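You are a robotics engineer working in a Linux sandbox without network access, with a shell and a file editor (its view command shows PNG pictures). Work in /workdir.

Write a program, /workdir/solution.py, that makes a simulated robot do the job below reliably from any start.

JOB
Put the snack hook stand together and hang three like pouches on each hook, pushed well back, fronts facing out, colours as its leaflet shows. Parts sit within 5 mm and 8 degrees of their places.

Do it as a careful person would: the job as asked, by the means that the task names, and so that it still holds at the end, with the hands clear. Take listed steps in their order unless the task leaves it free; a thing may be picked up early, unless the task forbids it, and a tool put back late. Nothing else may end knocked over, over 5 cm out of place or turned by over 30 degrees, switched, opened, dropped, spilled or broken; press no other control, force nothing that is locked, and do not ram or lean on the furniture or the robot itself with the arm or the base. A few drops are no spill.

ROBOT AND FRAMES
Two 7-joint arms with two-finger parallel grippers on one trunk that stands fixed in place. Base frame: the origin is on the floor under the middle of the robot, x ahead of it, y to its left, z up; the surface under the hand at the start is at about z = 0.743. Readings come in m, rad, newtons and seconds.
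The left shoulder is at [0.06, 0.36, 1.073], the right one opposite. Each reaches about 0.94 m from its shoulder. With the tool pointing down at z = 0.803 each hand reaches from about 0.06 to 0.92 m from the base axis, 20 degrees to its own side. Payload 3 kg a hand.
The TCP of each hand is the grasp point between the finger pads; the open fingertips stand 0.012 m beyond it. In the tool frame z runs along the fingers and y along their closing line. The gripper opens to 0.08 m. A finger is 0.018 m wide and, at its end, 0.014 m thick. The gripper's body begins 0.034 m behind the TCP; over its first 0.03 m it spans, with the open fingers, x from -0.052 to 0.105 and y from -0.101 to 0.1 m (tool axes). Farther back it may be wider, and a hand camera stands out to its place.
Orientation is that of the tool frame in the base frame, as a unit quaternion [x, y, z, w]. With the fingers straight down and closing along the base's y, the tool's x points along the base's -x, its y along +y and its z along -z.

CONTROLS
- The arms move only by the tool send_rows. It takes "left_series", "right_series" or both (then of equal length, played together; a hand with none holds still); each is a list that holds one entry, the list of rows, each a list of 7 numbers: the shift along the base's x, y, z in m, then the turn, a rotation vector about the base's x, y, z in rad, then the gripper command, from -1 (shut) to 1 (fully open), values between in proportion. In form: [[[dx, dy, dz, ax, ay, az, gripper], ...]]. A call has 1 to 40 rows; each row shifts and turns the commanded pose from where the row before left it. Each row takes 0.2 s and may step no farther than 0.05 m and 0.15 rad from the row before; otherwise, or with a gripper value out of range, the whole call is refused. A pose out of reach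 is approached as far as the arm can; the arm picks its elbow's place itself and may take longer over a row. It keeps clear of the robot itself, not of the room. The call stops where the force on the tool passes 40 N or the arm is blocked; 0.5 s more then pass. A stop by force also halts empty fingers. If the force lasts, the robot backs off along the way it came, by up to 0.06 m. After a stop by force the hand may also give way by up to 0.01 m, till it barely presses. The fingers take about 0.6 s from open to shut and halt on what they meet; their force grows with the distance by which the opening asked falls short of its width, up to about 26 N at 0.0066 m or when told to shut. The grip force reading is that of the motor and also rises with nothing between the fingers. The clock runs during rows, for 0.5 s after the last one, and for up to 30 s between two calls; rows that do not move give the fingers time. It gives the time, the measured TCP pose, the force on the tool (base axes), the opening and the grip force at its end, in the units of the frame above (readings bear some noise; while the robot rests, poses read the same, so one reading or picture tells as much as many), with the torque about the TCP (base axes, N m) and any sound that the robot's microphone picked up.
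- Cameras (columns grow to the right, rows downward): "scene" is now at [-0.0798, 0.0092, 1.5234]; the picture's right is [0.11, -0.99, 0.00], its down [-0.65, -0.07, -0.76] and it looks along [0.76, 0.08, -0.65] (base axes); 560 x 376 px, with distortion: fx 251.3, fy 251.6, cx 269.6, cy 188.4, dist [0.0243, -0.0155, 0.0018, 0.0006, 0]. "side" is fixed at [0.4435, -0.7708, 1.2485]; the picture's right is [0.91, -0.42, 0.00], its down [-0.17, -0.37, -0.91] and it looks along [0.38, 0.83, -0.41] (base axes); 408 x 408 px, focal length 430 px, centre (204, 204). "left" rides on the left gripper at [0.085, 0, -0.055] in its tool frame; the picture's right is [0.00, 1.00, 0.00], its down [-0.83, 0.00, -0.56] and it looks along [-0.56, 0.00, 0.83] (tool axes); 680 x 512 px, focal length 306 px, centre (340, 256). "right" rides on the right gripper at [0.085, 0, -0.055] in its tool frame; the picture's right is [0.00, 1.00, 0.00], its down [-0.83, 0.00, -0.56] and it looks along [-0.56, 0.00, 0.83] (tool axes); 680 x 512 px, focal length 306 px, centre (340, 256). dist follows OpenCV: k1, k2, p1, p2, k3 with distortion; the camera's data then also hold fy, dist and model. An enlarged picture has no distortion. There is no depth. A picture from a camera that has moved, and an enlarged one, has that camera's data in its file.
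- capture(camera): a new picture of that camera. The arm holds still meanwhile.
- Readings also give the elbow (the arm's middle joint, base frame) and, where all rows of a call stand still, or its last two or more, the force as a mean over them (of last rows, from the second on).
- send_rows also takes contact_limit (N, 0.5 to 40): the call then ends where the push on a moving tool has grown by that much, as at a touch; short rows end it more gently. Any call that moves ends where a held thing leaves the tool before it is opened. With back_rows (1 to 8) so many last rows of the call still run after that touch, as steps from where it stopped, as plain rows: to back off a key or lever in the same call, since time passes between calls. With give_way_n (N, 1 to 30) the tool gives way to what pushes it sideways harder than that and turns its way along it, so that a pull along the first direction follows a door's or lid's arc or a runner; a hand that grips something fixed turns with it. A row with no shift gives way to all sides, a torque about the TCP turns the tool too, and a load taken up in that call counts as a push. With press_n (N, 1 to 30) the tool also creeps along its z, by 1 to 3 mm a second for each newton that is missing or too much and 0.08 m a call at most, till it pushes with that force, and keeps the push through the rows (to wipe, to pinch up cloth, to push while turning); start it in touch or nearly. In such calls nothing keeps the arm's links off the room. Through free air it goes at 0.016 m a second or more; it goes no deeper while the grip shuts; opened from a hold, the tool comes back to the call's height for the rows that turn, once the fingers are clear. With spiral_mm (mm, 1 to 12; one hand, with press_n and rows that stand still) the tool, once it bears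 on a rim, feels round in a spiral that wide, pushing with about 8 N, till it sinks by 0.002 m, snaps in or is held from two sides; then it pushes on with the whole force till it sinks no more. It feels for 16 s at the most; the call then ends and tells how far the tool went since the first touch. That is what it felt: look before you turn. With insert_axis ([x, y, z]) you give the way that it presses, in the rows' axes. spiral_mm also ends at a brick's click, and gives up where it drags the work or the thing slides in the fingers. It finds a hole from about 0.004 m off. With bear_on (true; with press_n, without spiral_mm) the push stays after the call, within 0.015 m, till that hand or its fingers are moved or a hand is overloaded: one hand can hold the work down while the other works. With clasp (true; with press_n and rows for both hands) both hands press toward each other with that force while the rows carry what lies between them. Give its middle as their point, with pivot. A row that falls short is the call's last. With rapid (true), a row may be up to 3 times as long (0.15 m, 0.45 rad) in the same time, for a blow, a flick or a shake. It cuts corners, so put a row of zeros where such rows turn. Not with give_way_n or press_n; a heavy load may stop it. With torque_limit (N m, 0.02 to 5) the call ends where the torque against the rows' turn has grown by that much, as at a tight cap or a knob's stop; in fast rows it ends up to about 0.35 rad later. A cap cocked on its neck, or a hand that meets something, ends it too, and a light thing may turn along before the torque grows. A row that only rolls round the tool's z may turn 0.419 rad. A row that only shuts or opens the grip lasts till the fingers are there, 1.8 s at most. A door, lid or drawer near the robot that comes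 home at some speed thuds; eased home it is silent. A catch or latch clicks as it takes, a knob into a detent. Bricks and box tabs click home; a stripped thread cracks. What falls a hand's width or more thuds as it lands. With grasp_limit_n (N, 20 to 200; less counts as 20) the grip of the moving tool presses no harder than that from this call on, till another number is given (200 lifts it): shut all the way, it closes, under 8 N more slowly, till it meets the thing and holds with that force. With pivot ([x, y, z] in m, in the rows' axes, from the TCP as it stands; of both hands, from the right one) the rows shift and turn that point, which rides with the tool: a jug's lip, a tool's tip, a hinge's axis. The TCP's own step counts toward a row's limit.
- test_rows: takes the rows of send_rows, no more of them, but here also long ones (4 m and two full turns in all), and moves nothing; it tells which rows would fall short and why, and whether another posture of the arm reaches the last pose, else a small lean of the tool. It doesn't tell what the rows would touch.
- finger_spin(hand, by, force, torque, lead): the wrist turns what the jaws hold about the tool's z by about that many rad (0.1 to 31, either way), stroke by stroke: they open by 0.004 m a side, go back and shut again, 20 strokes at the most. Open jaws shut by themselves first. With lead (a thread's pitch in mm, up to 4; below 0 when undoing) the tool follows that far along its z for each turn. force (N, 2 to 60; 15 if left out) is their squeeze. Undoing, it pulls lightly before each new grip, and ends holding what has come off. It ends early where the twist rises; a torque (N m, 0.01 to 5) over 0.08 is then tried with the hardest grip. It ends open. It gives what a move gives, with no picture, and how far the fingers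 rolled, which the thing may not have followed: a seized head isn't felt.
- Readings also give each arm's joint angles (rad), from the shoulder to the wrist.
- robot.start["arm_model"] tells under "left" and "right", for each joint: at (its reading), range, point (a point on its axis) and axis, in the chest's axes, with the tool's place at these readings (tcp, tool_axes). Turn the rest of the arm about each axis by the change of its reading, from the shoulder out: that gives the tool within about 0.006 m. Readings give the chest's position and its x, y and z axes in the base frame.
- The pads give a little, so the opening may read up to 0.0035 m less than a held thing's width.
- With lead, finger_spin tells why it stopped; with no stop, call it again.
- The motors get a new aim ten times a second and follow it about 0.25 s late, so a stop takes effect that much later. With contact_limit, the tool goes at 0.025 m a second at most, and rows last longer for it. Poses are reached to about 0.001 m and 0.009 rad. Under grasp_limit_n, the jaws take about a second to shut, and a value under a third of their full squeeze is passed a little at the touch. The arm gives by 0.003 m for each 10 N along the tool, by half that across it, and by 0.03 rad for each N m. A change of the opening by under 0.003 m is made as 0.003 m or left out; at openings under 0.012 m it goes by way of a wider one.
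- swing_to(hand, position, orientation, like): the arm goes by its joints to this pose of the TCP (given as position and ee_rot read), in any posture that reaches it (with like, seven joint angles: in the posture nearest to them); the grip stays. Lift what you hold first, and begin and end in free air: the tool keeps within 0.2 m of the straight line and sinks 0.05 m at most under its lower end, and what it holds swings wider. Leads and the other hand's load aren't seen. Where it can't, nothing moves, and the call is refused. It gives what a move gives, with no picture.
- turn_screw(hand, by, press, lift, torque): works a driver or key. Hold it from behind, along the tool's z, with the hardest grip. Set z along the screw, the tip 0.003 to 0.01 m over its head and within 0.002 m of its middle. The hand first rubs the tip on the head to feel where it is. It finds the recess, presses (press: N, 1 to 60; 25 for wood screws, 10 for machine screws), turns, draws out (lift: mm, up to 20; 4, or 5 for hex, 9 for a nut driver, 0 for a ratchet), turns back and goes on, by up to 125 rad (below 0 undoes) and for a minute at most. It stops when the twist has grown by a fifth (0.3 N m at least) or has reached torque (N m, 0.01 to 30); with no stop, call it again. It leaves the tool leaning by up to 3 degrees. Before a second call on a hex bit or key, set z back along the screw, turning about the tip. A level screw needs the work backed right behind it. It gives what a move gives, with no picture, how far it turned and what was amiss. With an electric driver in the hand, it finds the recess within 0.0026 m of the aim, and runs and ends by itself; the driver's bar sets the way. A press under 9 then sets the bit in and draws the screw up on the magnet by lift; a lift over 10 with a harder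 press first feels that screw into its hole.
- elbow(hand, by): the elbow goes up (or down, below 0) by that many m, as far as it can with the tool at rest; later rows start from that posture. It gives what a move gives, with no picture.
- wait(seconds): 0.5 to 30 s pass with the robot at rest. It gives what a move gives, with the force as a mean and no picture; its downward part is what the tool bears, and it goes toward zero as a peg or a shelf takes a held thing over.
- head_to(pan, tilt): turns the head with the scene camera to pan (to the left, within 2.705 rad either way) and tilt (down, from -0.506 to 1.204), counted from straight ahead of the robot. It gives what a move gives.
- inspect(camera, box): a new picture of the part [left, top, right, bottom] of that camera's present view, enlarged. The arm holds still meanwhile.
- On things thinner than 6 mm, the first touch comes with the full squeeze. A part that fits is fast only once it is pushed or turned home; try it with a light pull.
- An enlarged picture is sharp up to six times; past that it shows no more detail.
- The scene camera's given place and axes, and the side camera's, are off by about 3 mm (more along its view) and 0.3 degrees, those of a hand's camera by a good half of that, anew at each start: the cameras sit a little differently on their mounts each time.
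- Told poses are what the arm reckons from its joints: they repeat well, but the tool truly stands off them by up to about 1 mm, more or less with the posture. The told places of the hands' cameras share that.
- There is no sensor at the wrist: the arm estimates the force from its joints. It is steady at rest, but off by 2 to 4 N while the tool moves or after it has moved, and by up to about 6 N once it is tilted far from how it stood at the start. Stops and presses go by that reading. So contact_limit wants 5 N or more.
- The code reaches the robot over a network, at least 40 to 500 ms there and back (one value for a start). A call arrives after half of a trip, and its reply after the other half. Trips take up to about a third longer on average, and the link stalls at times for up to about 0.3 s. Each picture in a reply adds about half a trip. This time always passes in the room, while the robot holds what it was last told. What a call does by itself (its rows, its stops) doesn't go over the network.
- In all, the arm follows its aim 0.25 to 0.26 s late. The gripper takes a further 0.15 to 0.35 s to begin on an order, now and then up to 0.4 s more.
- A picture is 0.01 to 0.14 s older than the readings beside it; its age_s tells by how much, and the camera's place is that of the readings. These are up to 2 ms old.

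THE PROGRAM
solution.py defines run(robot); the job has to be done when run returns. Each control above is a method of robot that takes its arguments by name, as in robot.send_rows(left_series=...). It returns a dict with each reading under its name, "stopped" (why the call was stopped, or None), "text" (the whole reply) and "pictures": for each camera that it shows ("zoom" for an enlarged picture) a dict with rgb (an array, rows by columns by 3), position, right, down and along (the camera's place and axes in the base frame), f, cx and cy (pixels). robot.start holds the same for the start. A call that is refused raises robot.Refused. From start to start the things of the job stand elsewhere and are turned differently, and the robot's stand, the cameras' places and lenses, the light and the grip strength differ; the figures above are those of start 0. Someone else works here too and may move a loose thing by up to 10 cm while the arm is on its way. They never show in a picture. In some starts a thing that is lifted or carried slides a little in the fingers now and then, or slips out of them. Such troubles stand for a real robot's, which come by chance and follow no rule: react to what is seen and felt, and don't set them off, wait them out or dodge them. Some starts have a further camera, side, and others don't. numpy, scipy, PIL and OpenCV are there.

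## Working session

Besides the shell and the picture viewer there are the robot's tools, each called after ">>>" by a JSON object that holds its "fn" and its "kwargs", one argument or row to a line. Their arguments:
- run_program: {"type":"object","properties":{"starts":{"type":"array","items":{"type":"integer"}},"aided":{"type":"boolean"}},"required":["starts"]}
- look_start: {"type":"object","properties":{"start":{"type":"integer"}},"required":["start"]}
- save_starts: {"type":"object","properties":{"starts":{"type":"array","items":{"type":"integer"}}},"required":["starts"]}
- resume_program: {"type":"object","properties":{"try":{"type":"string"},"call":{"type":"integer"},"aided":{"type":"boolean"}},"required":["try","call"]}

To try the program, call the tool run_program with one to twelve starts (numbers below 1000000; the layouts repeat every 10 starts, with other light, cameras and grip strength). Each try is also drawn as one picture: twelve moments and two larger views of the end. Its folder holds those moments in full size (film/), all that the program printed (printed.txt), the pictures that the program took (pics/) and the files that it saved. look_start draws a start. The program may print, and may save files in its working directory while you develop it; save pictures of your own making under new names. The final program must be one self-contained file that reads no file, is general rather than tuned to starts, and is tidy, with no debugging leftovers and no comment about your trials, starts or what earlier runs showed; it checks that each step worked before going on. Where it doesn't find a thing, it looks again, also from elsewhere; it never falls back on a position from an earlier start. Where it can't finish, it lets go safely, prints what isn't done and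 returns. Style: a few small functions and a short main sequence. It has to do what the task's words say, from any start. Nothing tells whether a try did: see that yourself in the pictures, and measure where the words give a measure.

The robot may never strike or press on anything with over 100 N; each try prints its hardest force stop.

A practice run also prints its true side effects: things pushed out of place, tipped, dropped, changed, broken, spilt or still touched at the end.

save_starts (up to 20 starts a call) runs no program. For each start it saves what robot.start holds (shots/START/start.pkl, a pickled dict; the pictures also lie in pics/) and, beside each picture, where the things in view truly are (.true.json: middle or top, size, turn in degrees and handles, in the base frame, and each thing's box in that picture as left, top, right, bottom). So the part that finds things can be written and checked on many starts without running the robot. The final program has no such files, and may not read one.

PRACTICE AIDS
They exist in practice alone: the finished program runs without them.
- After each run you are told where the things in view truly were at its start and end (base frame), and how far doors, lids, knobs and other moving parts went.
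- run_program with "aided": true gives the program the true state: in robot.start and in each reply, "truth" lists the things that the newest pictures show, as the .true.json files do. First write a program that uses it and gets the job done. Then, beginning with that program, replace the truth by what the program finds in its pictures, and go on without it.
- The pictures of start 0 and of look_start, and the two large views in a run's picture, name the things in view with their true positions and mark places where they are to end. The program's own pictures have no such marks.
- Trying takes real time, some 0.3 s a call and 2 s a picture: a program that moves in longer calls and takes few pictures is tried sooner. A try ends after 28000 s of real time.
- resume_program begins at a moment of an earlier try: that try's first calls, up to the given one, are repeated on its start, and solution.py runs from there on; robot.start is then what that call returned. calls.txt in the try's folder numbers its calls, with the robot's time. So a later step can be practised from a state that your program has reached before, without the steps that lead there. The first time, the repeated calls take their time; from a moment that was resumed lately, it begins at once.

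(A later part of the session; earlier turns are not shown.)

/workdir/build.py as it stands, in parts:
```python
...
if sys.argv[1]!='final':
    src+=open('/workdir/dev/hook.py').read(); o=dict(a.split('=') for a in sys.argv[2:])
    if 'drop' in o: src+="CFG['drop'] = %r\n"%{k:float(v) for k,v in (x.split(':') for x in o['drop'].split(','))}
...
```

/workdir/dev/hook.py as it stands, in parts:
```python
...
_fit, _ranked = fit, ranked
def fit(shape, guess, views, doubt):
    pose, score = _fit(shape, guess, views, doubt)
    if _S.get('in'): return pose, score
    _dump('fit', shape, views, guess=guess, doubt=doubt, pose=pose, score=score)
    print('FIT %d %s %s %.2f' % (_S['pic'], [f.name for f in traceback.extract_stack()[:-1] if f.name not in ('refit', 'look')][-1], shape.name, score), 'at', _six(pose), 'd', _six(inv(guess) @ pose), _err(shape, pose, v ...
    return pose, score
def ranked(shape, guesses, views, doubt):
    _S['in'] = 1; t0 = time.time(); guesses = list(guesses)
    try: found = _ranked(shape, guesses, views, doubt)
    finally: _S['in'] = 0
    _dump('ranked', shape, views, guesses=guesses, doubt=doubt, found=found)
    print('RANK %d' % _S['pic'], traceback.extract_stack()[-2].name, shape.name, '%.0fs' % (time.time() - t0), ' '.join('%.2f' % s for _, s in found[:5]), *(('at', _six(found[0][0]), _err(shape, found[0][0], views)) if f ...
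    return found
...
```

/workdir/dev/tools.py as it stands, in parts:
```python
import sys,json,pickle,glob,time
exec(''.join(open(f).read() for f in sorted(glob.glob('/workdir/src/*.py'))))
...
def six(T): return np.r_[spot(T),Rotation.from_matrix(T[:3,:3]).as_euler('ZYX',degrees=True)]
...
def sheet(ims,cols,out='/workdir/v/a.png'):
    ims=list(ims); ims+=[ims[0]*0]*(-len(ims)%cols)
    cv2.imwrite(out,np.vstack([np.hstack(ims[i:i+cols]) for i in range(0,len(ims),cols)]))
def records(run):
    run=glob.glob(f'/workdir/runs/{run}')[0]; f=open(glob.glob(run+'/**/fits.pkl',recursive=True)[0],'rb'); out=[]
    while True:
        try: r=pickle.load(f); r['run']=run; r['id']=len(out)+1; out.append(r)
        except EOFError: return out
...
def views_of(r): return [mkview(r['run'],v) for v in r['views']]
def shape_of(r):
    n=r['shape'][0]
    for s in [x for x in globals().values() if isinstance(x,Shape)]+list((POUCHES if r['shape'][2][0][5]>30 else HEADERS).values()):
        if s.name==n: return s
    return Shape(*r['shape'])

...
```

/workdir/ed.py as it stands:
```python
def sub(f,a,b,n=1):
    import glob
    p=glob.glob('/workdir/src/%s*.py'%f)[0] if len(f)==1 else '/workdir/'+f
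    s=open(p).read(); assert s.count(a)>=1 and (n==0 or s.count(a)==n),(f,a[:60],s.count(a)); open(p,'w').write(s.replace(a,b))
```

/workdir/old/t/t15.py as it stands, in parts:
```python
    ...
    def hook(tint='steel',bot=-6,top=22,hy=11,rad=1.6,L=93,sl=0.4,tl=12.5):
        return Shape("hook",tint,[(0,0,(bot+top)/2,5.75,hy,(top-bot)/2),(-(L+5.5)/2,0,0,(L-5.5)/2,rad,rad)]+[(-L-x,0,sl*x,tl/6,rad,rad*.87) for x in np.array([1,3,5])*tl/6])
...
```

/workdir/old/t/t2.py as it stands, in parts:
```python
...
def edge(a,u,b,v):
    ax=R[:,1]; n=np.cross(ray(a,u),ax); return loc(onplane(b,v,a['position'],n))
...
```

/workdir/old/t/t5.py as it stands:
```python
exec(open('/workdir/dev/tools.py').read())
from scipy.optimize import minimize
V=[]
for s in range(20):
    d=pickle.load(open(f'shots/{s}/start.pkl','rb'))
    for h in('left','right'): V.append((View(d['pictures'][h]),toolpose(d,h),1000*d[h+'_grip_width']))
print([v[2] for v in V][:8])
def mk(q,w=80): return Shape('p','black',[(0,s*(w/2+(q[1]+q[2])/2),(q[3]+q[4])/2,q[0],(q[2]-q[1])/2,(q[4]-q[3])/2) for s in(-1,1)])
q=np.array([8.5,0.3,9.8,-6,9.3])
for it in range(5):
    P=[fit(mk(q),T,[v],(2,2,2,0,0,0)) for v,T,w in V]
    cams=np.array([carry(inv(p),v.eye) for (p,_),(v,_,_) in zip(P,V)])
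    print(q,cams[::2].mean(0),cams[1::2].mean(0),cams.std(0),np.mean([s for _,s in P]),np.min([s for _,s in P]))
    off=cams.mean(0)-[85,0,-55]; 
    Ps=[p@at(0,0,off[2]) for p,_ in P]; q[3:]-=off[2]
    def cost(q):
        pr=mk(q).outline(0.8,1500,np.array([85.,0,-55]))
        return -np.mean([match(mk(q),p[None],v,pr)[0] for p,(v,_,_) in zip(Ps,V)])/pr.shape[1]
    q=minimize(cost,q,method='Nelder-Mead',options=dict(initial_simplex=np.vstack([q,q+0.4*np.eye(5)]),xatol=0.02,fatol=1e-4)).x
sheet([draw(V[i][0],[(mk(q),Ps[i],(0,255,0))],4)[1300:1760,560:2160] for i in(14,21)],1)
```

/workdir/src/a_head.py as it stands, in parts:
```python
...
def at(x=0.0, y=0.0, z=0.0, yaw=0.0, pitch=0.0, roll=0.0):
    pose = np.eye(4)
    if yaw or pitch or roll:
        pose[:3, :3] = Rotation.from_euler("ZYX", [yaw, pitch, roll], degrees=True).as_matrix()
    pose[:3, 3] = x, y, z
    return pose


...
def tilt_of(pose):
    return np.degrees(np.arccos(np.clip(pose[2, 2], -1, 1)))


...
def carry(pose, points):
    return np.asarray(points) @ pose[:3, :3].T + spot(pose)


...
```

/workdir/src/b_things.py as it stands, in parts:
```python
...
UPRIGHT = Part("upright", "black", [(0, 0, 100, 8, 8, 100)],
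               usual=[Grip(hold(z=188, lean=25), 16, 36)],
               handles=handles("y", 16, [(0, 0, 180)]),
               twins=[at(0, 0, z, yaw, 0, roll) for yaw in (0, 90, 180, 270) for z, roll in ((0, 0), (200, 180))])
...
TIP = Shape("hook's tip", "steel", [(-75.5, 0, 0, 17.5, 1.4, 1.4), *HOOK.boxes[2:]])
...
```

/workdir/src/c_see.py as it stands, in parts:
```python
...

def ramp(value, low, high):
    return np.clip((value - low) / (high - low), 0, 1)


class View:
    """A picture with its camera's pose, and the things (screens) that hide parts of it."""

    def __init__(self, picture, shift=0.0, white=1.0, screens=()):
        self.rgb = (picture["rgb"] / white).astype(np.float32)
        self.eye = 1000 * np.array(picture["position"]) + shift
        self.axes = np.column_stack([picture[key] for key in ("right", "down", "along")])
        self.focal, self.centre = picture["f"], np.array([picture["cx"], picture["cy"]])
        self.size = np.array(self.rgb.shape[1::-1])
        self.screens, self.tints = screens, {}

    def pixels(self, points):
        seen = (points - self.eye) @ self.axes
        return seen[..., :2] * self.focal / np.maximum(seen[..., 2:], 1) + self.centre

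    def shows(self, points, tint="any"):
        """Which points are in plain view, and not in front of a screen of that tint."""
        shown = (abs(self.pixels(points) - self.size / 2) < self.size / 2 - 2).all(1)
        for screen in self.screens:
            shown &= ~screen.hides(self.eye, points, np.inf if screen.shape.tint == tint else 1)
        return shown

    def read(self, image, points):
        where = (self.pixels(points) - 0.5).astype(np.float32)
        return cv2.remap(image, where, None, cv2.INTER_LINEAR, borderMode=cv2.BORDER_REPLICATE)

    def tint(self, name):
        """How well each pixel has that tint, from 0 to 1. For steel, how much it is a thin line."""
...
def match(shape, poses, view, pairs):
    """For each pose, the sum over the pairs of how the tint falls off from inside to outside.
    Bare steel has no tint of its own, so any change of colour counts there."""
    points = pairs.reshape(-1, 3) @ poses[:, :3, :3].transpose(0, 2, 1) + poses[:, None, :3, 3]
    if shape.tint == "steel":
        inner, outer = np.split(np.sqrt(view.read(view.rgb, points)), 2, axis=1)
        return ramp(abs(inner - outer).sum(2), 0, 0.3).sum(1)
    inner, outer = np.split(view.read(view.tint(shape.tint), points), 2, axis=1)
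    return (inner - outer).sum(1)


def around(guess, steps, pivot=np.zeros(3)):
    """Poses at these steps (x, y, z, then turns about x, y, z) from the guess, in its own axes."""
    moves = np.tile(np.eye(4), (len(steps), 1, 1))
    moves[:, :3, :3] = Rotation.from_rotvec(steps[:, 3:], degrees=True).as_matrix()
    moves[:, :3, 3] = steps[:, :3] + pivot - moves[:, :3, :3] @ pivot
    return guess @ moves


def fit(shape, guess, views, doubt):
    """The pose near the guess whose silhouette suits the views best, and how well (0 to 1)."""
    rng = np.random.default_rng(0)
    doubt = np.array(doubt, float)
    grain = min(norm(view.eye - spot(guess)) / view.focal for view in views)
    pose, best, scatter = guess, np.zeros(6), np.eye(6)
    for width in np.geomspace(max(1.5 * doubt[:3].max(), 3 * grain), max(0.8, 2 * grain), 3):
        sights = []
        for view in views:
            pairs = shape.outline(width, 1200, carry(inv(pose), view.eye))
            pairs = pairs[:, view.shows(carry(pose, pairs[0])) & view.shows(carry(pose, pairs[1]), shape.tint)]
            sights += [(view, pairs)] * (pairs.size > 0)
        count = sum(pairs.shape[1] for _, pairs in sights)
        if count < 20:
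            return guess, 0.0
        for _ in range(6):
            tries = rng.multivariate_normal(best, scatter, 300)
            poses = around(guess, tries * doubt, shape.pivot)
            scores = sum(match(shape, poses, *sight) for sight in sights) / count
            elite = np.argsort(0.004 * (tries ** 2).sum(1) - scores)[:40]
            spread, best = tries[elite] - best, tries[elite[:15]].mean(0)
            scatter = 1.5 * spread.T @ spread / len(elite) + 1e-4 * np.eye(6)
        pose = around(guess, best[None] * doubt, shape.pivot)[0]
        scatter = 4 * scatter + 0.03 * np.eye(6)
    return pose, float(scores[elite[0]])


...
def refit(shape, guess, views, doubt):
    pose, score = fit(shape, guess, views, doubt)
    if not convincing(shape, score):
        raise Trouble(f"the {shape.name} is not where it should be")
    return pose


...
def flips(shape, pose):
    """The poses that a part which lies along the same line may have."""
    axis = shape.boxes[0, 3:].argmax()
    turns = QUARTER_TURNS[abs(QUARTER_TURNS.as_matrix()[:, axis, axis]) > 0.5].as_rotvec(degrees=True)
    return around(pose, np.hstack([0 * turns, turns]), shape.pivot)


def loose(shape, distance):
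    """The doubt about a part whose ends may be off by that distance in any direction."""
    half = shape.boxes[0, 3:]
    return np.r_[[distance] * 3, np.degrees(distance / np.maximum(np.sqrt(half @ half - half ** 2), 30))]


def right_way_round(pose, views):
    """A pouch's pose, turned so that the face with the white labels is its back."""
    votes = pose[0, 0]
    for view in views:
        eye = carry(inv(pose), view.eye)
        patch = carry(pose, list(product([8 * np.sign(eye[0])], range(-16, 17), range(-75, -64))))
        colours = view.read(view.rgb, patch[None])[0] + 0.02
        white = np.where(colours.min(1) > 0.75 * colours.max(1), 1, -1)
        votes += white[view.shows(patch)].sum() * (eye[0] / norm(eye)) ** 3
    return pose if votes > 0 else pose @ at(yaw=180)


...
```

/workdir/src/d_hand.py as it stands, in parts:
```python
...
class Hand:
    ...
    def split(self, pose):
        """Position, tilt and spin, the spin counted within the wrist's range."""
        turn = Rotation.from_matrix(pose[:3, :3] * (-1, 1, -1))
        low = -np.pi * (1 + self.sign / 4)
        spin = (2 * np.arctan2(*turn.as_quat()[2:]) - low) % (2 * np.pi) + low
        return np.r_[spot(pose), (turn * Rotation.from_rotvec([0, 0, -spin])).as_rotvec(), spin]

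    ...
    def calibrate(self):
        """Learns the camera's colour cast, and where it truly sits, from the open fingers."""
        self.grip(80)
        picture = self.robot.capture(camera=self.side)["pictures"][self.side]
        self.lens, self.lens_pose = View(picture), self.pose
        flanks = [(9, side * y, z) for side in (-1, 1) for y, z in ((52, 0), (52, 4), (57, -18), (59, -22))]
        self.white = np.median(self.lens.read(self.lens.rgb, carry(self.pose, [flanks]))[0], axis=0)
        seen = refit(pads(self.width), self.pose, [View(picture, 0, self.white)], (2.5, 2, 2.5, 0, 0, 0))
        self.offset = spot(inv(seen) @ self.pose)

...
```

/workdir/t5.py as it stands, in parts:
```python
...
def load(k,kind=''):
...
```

View /workdir/v/a.png

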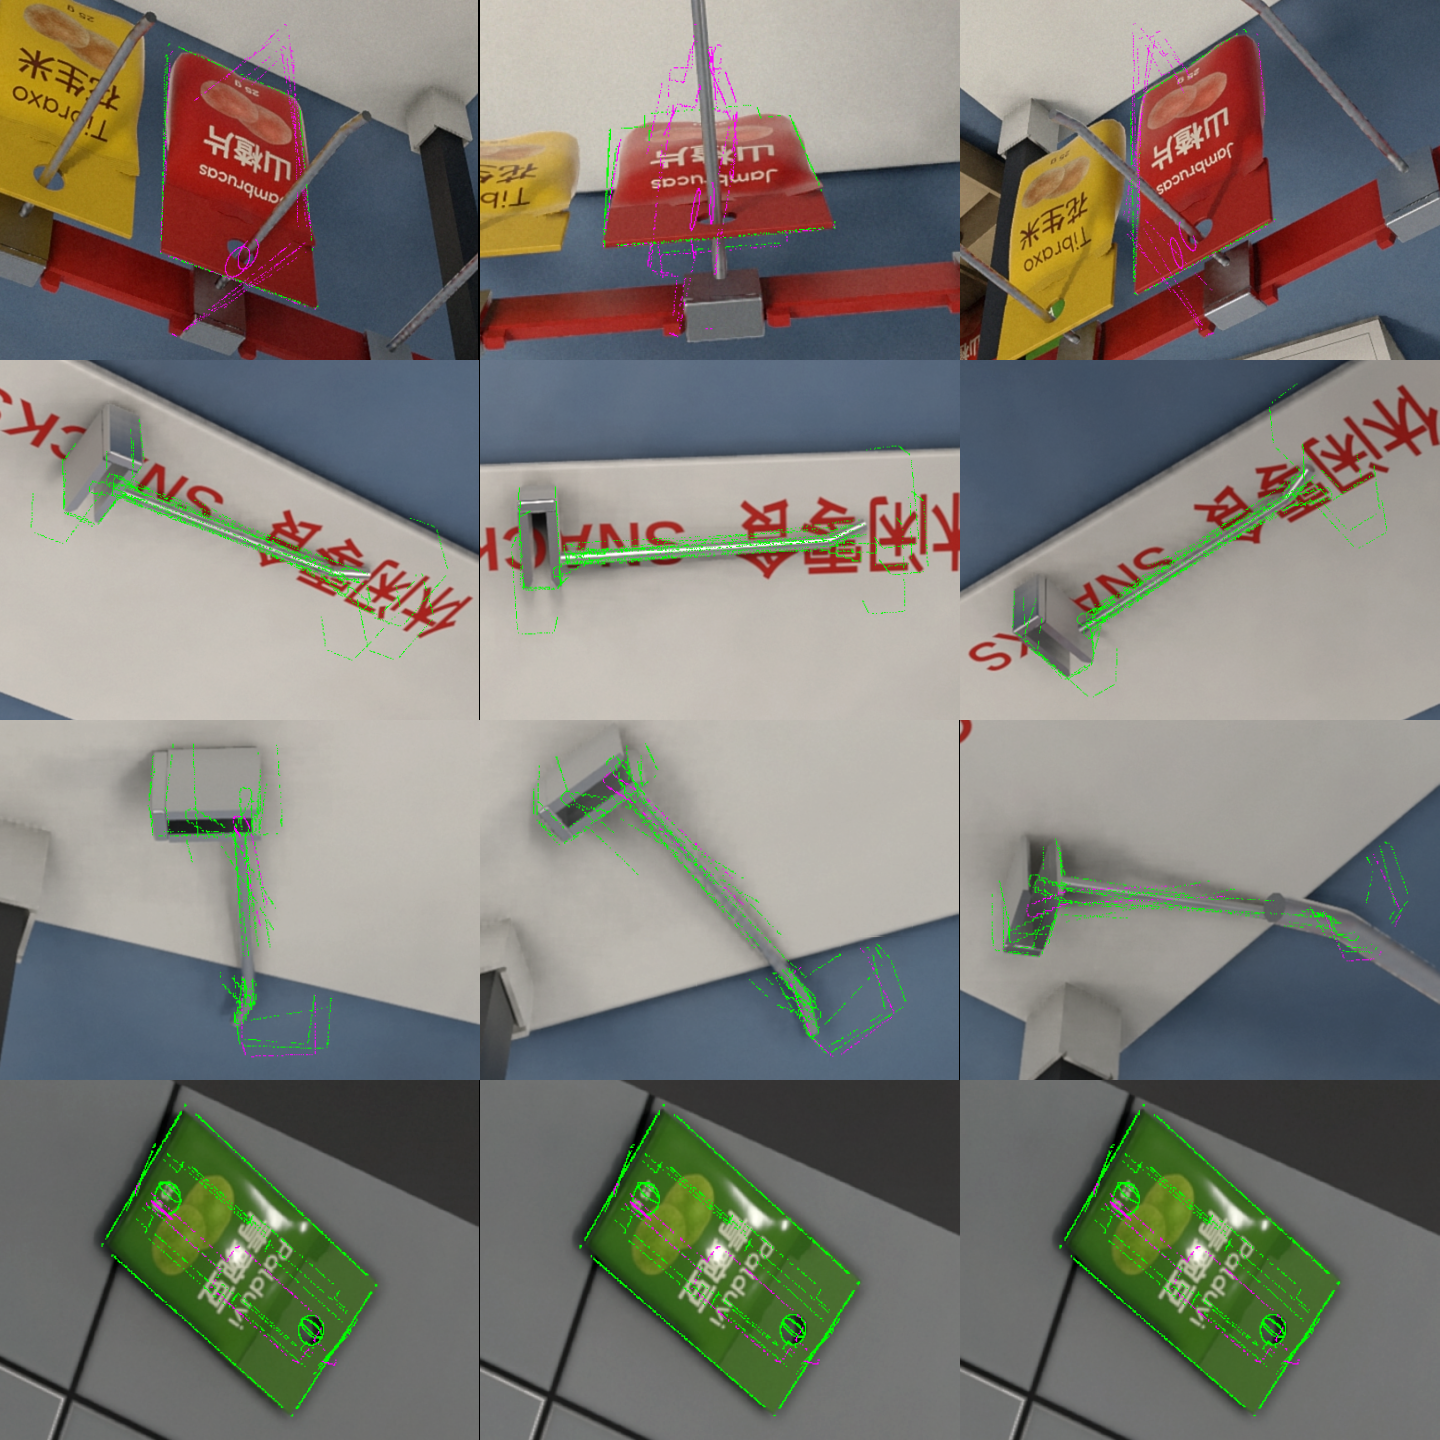

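```bash
cd /workdir && cat > t6.py <<'E'
exec(open('t5.py').read())
def err(p,T,mid):
    if not T: return '--'
    t=min(T,key=lambda t:norm(t[2]-carry(p,mid))); return '%d/%d'%(norm(t[2]-carry(p,mid)),abs(tilt_of(p)-t[1]))
def variant(mode):
    def match(shape, poses, view, pairs):
        points = pairs.reshape(-1, 3) @ poses[:, :3, :3].transpose(0, 2, 1) + poses[:, None, :3, 3]
        if shape.tint != 'steel': return _m(shape,poses,view,pairs)
        if 'sq' not in view.tints: view.tints['sq']=np.sqrt(view.rgb)
        rd=lambda im,u: cv2.remap(im,(u-.5).astype(np.float32),None,cv2.INTER_LINEAR,borderMode=cv2.BORDER_REPLICATE)
        a,b=np.split(view.pixels(points),2,axis=1); m=(a+b)/2; d=((b-a)/2)[...,::-1]*(1,-1); S=view.tints['sq']
        A,B=rd(S,a),rd(S,b); ac=ramp(abs(A-B).sum(2),0,.3)
        if 'g' in mode: ac=ac*ramp(np.ptp(A,axis=2)/(A.max(2)+.02),.22,.1)
        if 'a' in mode: ac=ac-ramp(abs(rd(S,m+d)-rd(S,m-d)).sum(2),0,.3)*(.5 if 'h' in mode else 1)
        if 'o' in mode: ac=ac-ramp(abs(rd(S,b+d)-rd(S,b-d)).sum(2),0,.3)*(.5 if 'h' in mode else 1)
        return ac.sum(1)
    return match
_m=match
if sys.argv[0]=='t6.py':
  for mode in sys.argv[1:]:
    match=variant(mode); print('mode',mode)
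    for r,sh,V,T,mid in load('exam','hook'):
        F=ranked(sh,r['guesses'],V,loose(sh,4)); F=sorted(F[:1]+ranked(sh,flips(sh,F[0][0]),V,loose(sh,3)),key=lambda f:-f[1])
        print(r['tag'],*['%.2f:%s'%(s,err(p,T,mid)) for p,s in F[:5]])
E
(python t6.py x g a > o1.txt &  python t6.py ga gah go > o2.txt; wait); paste o1.txt o2.txt
```

```text
Still running in the background as job /tmp/bash_jobs.1000/6e61946adab5 (pid 8143).
```

```bash
cd /workdir && sleep 420; cat /tmp/bash_jobs.1000/6e61946adab5/stdout; cat o1.txt | head -3; top -bn1 | head -12 | tail -6
```

```text
mode x	mode ga
43:65 0.46:263/67 0.44:253/102 0.42:254/103 0.42:253/106 0.40:260/151	43:65 -0.02:253/166 -0.02:258/88 -0.02:258/90 -0.04:253/84 -0.04:256/7
50:74 0.85:1/0 0.84:1/0 0.68:17/174 0.65:12/88 0.61:11/91	50:74 0.35:1/0 0.35:1/0 0.26:16/171 0.23:17/173 0.23:13/89
50:79 0.80:1/0 0.80:1/0 0.75:17/167 0.57:12/84 0.54:12/86	50:79 0.38:0/0 0.37:0/0 0.30:16/167 0.24:12/85 0.21:12/86
50:80 0.83:1/0 0.76:5/3 0.72:17/174 0.61:13/87 0.59:22/173	50:80 0.30:0/0 0.29:0/0 0.20:17/174 0.17:1/0 0.17:11/87
55:51 0.83:1/0 0.83:1/0 0.62:7/76 0.61:19/10 0.61:16/82	55:51 0.36:2/1 0.35:2/0 0.23:12/81 0.16:12/84 0.16:14/84
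55:52 0.72:14/75 0.70:7/74 0.69:7/80 0.59:5/14 0.57:2/4	55:52 0.41:1/0 0.38:1/0 0.26:12/84 0.25:12/84 0.22:16/3
57:59 0.83:1/0 0.83:1/1 0.71:11/82 0.66:12/77 0.56:16/8	57:59 0.29:1/1 0.28:1/1 0.20:11/86 0.17:12/78 0.15:16/6
57:68 0.52:5/1 0.52:5/0 0.49:15/75 0.44:7/79 0.42:8/8	57:68 0.26:4/0 0.26:4/0 0.16:14/78 0.15:11/11 0.15:7/79
59:61 0.71:0/3 0.69:0/3 0.59:11/81 0.52:11/68 0.43:15/0	59:61 0.37:0/1 0.36:0/0 0.28:11/74 0.25:11/82 0.24:17/7
mode g	mode gah
43:65 0.29:252/111 0.28:252/103 0.27:252/102 0.27:257/66 0.25:260/18	43:65 0.06:254/165 0.06:254/166 0.06:258/2 0.05:251/91 0.05:253/164
50:74 0.84:1/0 0.83:0/0 0.67:17/175 0.66:13/89 0.58:11/92	50:74 0.59:1/0 0.58:0/0 0.45:16/173 0.43:13/91 0.39:12/92
50:79 0.77:1/0 0.77:1/0 0.73:18/167 0.54:12/83 0.51:12/85	50:79 0.56:1/0 0.56:1/0 0.49:17/168 0.39:12/85 0.37:17/167
50:80 0.75:1/0 0.75:1/0 0.64:17/173 0.55:11/2 0.54:12/86	50:80 0.51:1/0 0.50:1/0 0.41:17/174 0.33:13/88 0.32:12/83
55:51 0.77:1/1 0.77:1/1 0.59:16/82 0.57:14/83 0.55:12/85	55:51 0.55:1/0 0.54:1/0 0.38:12/84 0.36:12/85 0.36:17/82
55:52 0.65:17/80 0.62:2/3 0.61:13/74 0.61:12/1 0.61:20/75	55:52 0.50:1/0 0.46:2/1 0.46:15/82 0.41:7/0 0.37:17/0
57:59 0.70:1/1 0.70:1/3 0.67:15/76 0.58:11/83 0.53:14/78	57:59 0.49:1/1 0.48:1/0 0.37:11/84 0.32:14/83 0.29:12/82
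57:68 0.52:5/0 0.52:5/1 0.44:16/75 0.41:8/81 0.35:18/74	57:68 0.38:4/1 0.37:5/0 0.30:7/80 0.28:16/78 0.23:10/9
59:61 0.69:0/3 0.69:0/4 0.60:15/85 0.52:11/67 0.39:16/1	59:61 0.51:0/0 0.47:0/0 0.40:12/74 0.37:11/80 0.33:12/77
mode a	mode go
43:65 0.10:272/0 0.10:270/90 0.09:269/88 0.09:265/81 0.08:266/174	43:65 0.01:255/164 0.00:259/91 -0.00:259/90 -0.02:251/84 -0.03:254/78
50:74 0.36:1/0 0.36:1/0 0.29:11/83 0.27:16/170 0.25:11/88	50:74 0.44:1/0 0.43:1/0 0.34:12/89 0.33:17/173 0.29:12/85
50:79 0.40:1/0 0.40:1/0 0.32:17/167 0.26:12/86 0.23:12/87	50:79 0.49:1/0 0.48:1/0 0.37:17/166 0.25:13/90 0.25:12/83
50:80 0.35:1/1 0.34:1/1 0.28:18/171 0.24:13/85 0.24:15/88	50:80 0.37:1/1 0.36:0/1 0.24:17/173 0.22:11/77 0.20:11/87
55:51 0.41:1/0 0.41:1/0 0.28:12/82 0.24:12/84 0.21:17/3	55:51 0.50:1/1 0.49:1/1 0.28:12/81 0.24:19/5 0.23:11/84
55:52 0.40:12/83 0.36:13/85 0.35:19/2 0.34:1/0 0.26:17/2	55:52 0.34:14/79 0.33:2/4 0.32:2/3 0.26:8/80 0.21:17/8
57:59 0.39:1/0 0.39:1/0 0.31:10/79 0.22:11/82 0.21:16/7	57:59 0.42:0/0 0.42:0/2 0.33:10/77 0.26:15/11 0.24:14/81
57:68 0.27:5/1 0.27:6/2 0.18:10/11 0.17:5/78 0.15:16/78	57:68 0.32:5/1 0.29:7/3 0.23:4/71 0.19:15/76 0.17:11/11
59:61 0.39:0/2 0.39:0/1 0.32:12/77 0.26:17/7 0.25:13/76	59:61 0.45:1/7 0.45:0/6 0.31:11/69 0.30:12/75 0.25:10/81
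mode x
43:65 0.46:263/67 0.44:253/102 0.42:254/103 0.42:253/106 0.40:260/151
50:74 0.85:1/0 0.84:1/0 0.68:17/174 0.65:12/88 0.61:11/91
  PID USER      PR  NI    VIRT    RES    SHR S  %CPU  %MEM     TIME+ COMMAND
    1 root      10 -10   66008  13592   9992 S   0.0   0.3   2:04.39 process_a+
    2 root      20   0       0      0      0 S   0.0   0.0   0:00.00 kthreadd
    3 root      20   0       0      0      0 S   0.0   0.0   0:00.00 pool_work+
    4 root       0 -20       0      0      0 I   0.0   0.0   0:00.00 kworker/R+
    5 root       0 -20       0      0      0 I   0.0   0.0   0:00.00 kworker/R+
```

```bash
cd /workdir && cat > e1.py <<'E'
from ed import sub
sub('c','''    def read(self, image, points):
        where = (self.pixels(points) - 0.5).astype(np.float32)
        return cv2.remap(image, where, None, cv2.INTER_LINEAR, borderMode=cv2.BORDER_REPLICATE)
''','''    def project(self, poses, points):
        """The columns and the rows at which a thing's points show, for each of its poses."""
        seen = self.axes.T @ (np.asarray(poses) - at(*self.eye) + at())[:, :3]
        points = np.vstack([np.transpose(points), np.ones(len(points))])
        seen = np.float32(seen.swapaxes(0, 1)) @ np.float32(points)
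        return seen[:2] * (self.focal / np.maximum(seen[2], 1)) + np.float32(self.centre - 0.5)[:, None, None]
''')
sub('c','''def ramp(value, low, high):
    return np.clip((value - low) / (high - low), 0, 1)
''','''def ramp(value, low, high):
    return np.clip((value - low) / (high - low), 0, 1)


def read(image, pixels):
    return cv2.remap(image, *pixels, cv2.INTER_LINEAR, borderMode=cv2.BORDER_REPLICATE)


def contrast(colours, others):
    return ramp(abs(colours - others) @ np.ones(3, np.float32), 0, 0.3)


def greyness(shades):
    red, green, blue = cv2.split(shades)
    light = np.maximum(np.maximum(red, green), blue)
    return ramp((light - np.minimum(np.minimum(red, green), blue)) / (light + 0.02), 0.22, 0.1)
''')
sub('c','''    Bare steel has no tint of its own, so any change of colour counts there."""
    points = pairs.reshape(-1, 3) @ poses[:, :3, :3].transpose(0, 2, 1) + poses[:, None, :3, 3]
    if shape.tint == "steel":
        inner, outer = np.split(np.sqrt(view.read(view.rgb, points)), 2, axis=1)
        return ramp(abs(inner - outer).sum(2), 0, 0.3).sum(1)
    inner, outer = np.split(view.read(view.tint(shape.tint), points), 2, axis=1)
    return (inner - outer).sum(1)
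''','''    Bare steel has no tint of its own: there, colour has to change across the edge, not along it."""
    inner, outer = (view.project(poses, points) for points in pairs)
    if shape.tint != "steel":
        return (read(view.tint(shape.tint), inner) - read(view.tint(shape.tint), outer)).sum(1)
    middle, (right, down) = (inner + outer) / 2, (outer - inner) / 2
    along = np.array([down, -right])
    inner, outer, before, after = (read(view.shade, it) for it in (inner, outer, middle - along, middle + along))
    return 2 * (greyness(inner) * contrast(inner, outer) - contrast(before, after)).sum(1)
''')
sub('c','''        self.eye = 1000 * np.array(picture["position"]) + shift
''','''        self.shade = np.sqrt(self.rgb)
        self.eye = 1000 * np.array(picture["position"]) + shift
''')
sub('c','self.focal, self.centre = picture["f"],','self.focal, self.centre = float(picture["f"]),')
sub('c','''        patch = carry(pose, list(product([8 * np.sign(eye[0])], range(-16, 17), range(-75, -64))))
        colours = view.read(view.rgb, patch[None])[0] + 0.02
''','''        patch = list(product([8 * np.sign(eye[0])], range(-16, 17), range(-75, -64)))
        colours = read(view.rgb, view.project([pose], patch))[0] + 0.02
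''')
sub('c','white[view.shows(patch)]','white[view.shows(carry(pose, patch))]')
sub('d','self.lens.read(self.lens.rgb, carry(self.pose, [flanks]))[0]','read(self.lens.rgb, self.lens.project([self.pose], flanks))[0]')
E
python e1.py; cat > t7.py <<'E'
# replay routine fits
exec(open('/workdir/dev/tools.py').read())
from collections import defaultdict
cv2.setNumThreads(1)
S=defaultdict(list); tt=0;n=0
def err(sh,p,T):
    mid=at(z=100) if sh is UPRIGHT else at(-100) if sh is TIP else at()
    if not T: return np.full(6,np.nan)
    return min((six(inv(t[0]@mid)@p@mid) for t in T),key=lambda e:norm(e[:3]))
for run in sum((names(p) for p in sys.argv[2:]),[]):
    cnt=Counter()
    for r in records(run):
        if r['kind']!='fit' or sys.argv[1] not in r['shape'][1]: continue
        sh=shape_of(r); key=(sh.name,r['who'][-1] if r['who'][-1]!='look' else r['who'][-2],tuple(r['doubt']))
        cnt[key]+=1
        if cnt[key]>3: continue
        V=views_of(r); t0=time.time(); p,s=fit(sh,r['guess'],V,r['doubt']); tt+=time.time()-t0; n+=1
        S[key].append((r['score'],s,err(sh,r['pose'],r['truths']),err(sh,p,r['truths']),run[-2:]+':%d'%r['id']))
print('time per fit',tt/n)
for k,L in S.items():
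    print(k,len(L),'old',np.sort([l[0] for l in L])[[0,1,2,len(L)//2]],'new',np.sort([l[1] for l in L])[[0,1,2,len(L)//2]],min(L,key=lambda l:l[1])[4])
    for i in (2,3): E=np.array([l[i] for l in L]); print('    med',np.nanmedian(E,0),'p90',np.nanpercentile(abs(E-np.nanmedian(E,0)),90,axis=0))
E
export OMP_NUM_THREADS=1 OPENBLAS_NUM_THREADS=1; time python t7.py steel '029_*' '030_*'
```

```text
time per fit 0.14727231860160828
('hook', 'find_parts', (1.5, 2, 0, 0, 0, 1)) 39 old [0.7  0.72 0.72 0.81] new [0.24 0.27 0.38 0.59] 52:16
    med [-0.63  0.15  0.08 -0.03  0.   -0.01] p90 [1.84 2.68 0.57 0.54 0.   0.03]
    med [-0.64  0.28  0.08  0.01 -0.   -0.01] p90 [1.91 2.36 0.57 0.81 0.   0.03]
('hook', 'pick', (2.5, 2.5, 0.5, 0, 0, 2)) 29 old [0.73 0.73 0.75 0.84] new [0.62 0.71 0.75 0.85] 57:64
    med [ 0.42  0.93 -0.38 -0.04 -0.   -0.  ] p90 [1.27 1.85 0.91 0.77 0.   0.03]
    med [ 0.63  1.   -0.4   0.05 -0.   -0.  ] p90 [1.51 1.94 1.03 0.78 0.   0.03]
('hook', 'seat', (1.5, 3, 3, 2, 1, 0)) 23 old [0.76 0.77 0.78 0.84] new [0.66 0.69 0.7  0.78] 34:81
    med [-0.18  0.73  0.28 -0.05  0.33 -0.11] p90 [1.03 2.25 0.96 0.76 0.53 0.79]
    med [-0.29  0.74  0.26 -0.05  0.41  3.86] p90 [1.   1.84 1.08 0.76 0.55 3.04]
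('hook', 'seat', (2, 2, 2, 1, 3, 1)) 17 old [0.75 0.76 0.77 0.81] new [0.64 0.65 0.66 0.72] 34:65
    med [-0.08  0.74  0.48 -0.04 -0.06  0.14] p90 [0.99 2.24 0.99 0.25 0.4  0.36]
    med [-0.12  0.28  0.12 -0.27 -0.07  0.2 ] p90 [1.23 2.02 0.89 0.62 0.4  0.59]
("hook's tip", 'thread', (3, 0, 0, 0, 2, 1.5)) 18 old [0.58 0.68 0.7  0.87] new [-0.02  0.16  0.53  0.79] 50:123
    med [-0.71  1.65  0.28 -0.46  0.93  0.01] p90 [4.91 3.8  2.27 2.31 1.27 0.06]
    med [-0.78  1.45  0.08 -0.56  0.67  0.01] p90 [3.79 2.32 1.33 1.33 1.22 0.06]
("hook's tip", 'thread', (2, 0, 0, 0, 1, 1)) 18 old [0.51 0.69 0.71 0.79] new [-0.47 -0.46 -0.34 -0.26] 48:104
    med [ 0.67  2.66  1.21 -1.19  1.37 -0.01] p90 [7.29 5.95 3.3  1.88 1.84 0.13]
    med [0.47 0.7  0.62 0.42 1.04 0.01] p90 [ 6.29 11.15  4.25  5.75  2.19  0.15]
real	0m25.793s
user	0m24.245s
sys	0m1.304s
```

```bash
cd /workdir && cat > e2.py <<'E'
from ed import sub
s=open('src/c_see.py').read()
a=s.index('def match('); b=s.index('def around(')
s=s[:a]+'''def match(shape, poses, view, pairs, wary=True):
    """For each pose, the sum over the pairs of how the tint falls off from inside to outside.
    Bare steel has no tint of its own, so any change of colour counts there; a wary match
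    also wants grey inside and no change along the edge."""
    inner, outer = (view.project(poses, points) for points in pairs)
    if shape.tint != "steel":
        return (read(view.tint(shape.tint), inner) - read(view.tint(shape.tint), outer)).sum(1)
    inside = read(view.shade, inner)
    score = contrast(inside, read(view.shade, outer))
    if wary:
        middle, (right, down) = (inner + outer) / 2, (outer - inner) / 2
        along = (read(view.shade, middle + step) for step in ([down, -right], [-down, right]))
        score = 2 * (score * greyness(inside) - contrast(*along))
    return score.sum(1)


'''+s[b:]
open('src/c_see.py','w').write(s)
sub('c','def fit(shape, guess, views, doubt):','def fit(shape, guess, views, doubt, wary=False):')
sub('c','match(shape, poses, *sight)','match(shape, poses, *sight, wary)')
sub('c','''        pose, score = fit(shape, guess, views, doubt)
        shown''','''        pose, score = fit(shape, guess, views, doubt, wary=True)
        shown''')
sub('dev/hook.py','''def fit(shape, guess, views, doubt):
    pose, score = _fit(shape, guess, views, doubt)''','''def fit(shape, guess, views, doubt, wary=False):
    pose, score = _fit(shape, guess, views, doubt, wary)''')
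sub('dev/tools.py','import sys,json,pickle,glob,time','import os; os.environ["OMP_NUM_THREADS"]=os.environ["OPENBLAS_NUM_THREADS"]="1"\nimport sys,json,pickle,glob,time,cv2; cv2.setNumThreads(1)')
E
python e2.py; cat > t8.py <<'E'
exec(open('t5.py').read())
ims=[]
for r,sh,V,T,mid in load('track','57:67 50:78 57:58'):
    v=V[1]; print(v.focal,v.size)
    im=np.clip(v.rgb*160,0,255).astype(np.uint8)[:,:,::-1].copy(); m=cv2.cvtColor((v.tint('steel')*255).astype(np.uint8),cv2.COLOR_GRAY2BGR)
    for t in T: cv2.circle(m,tuple(v.pixels(t[2]).astype(int).tolist()),50,(0,0,255))
    ims+=[im,m]
sheet(ims,2)
E
python t8.py
```

```text
368.9 [680 512]
367.7 [680 512]
370.3 [680 512]
```

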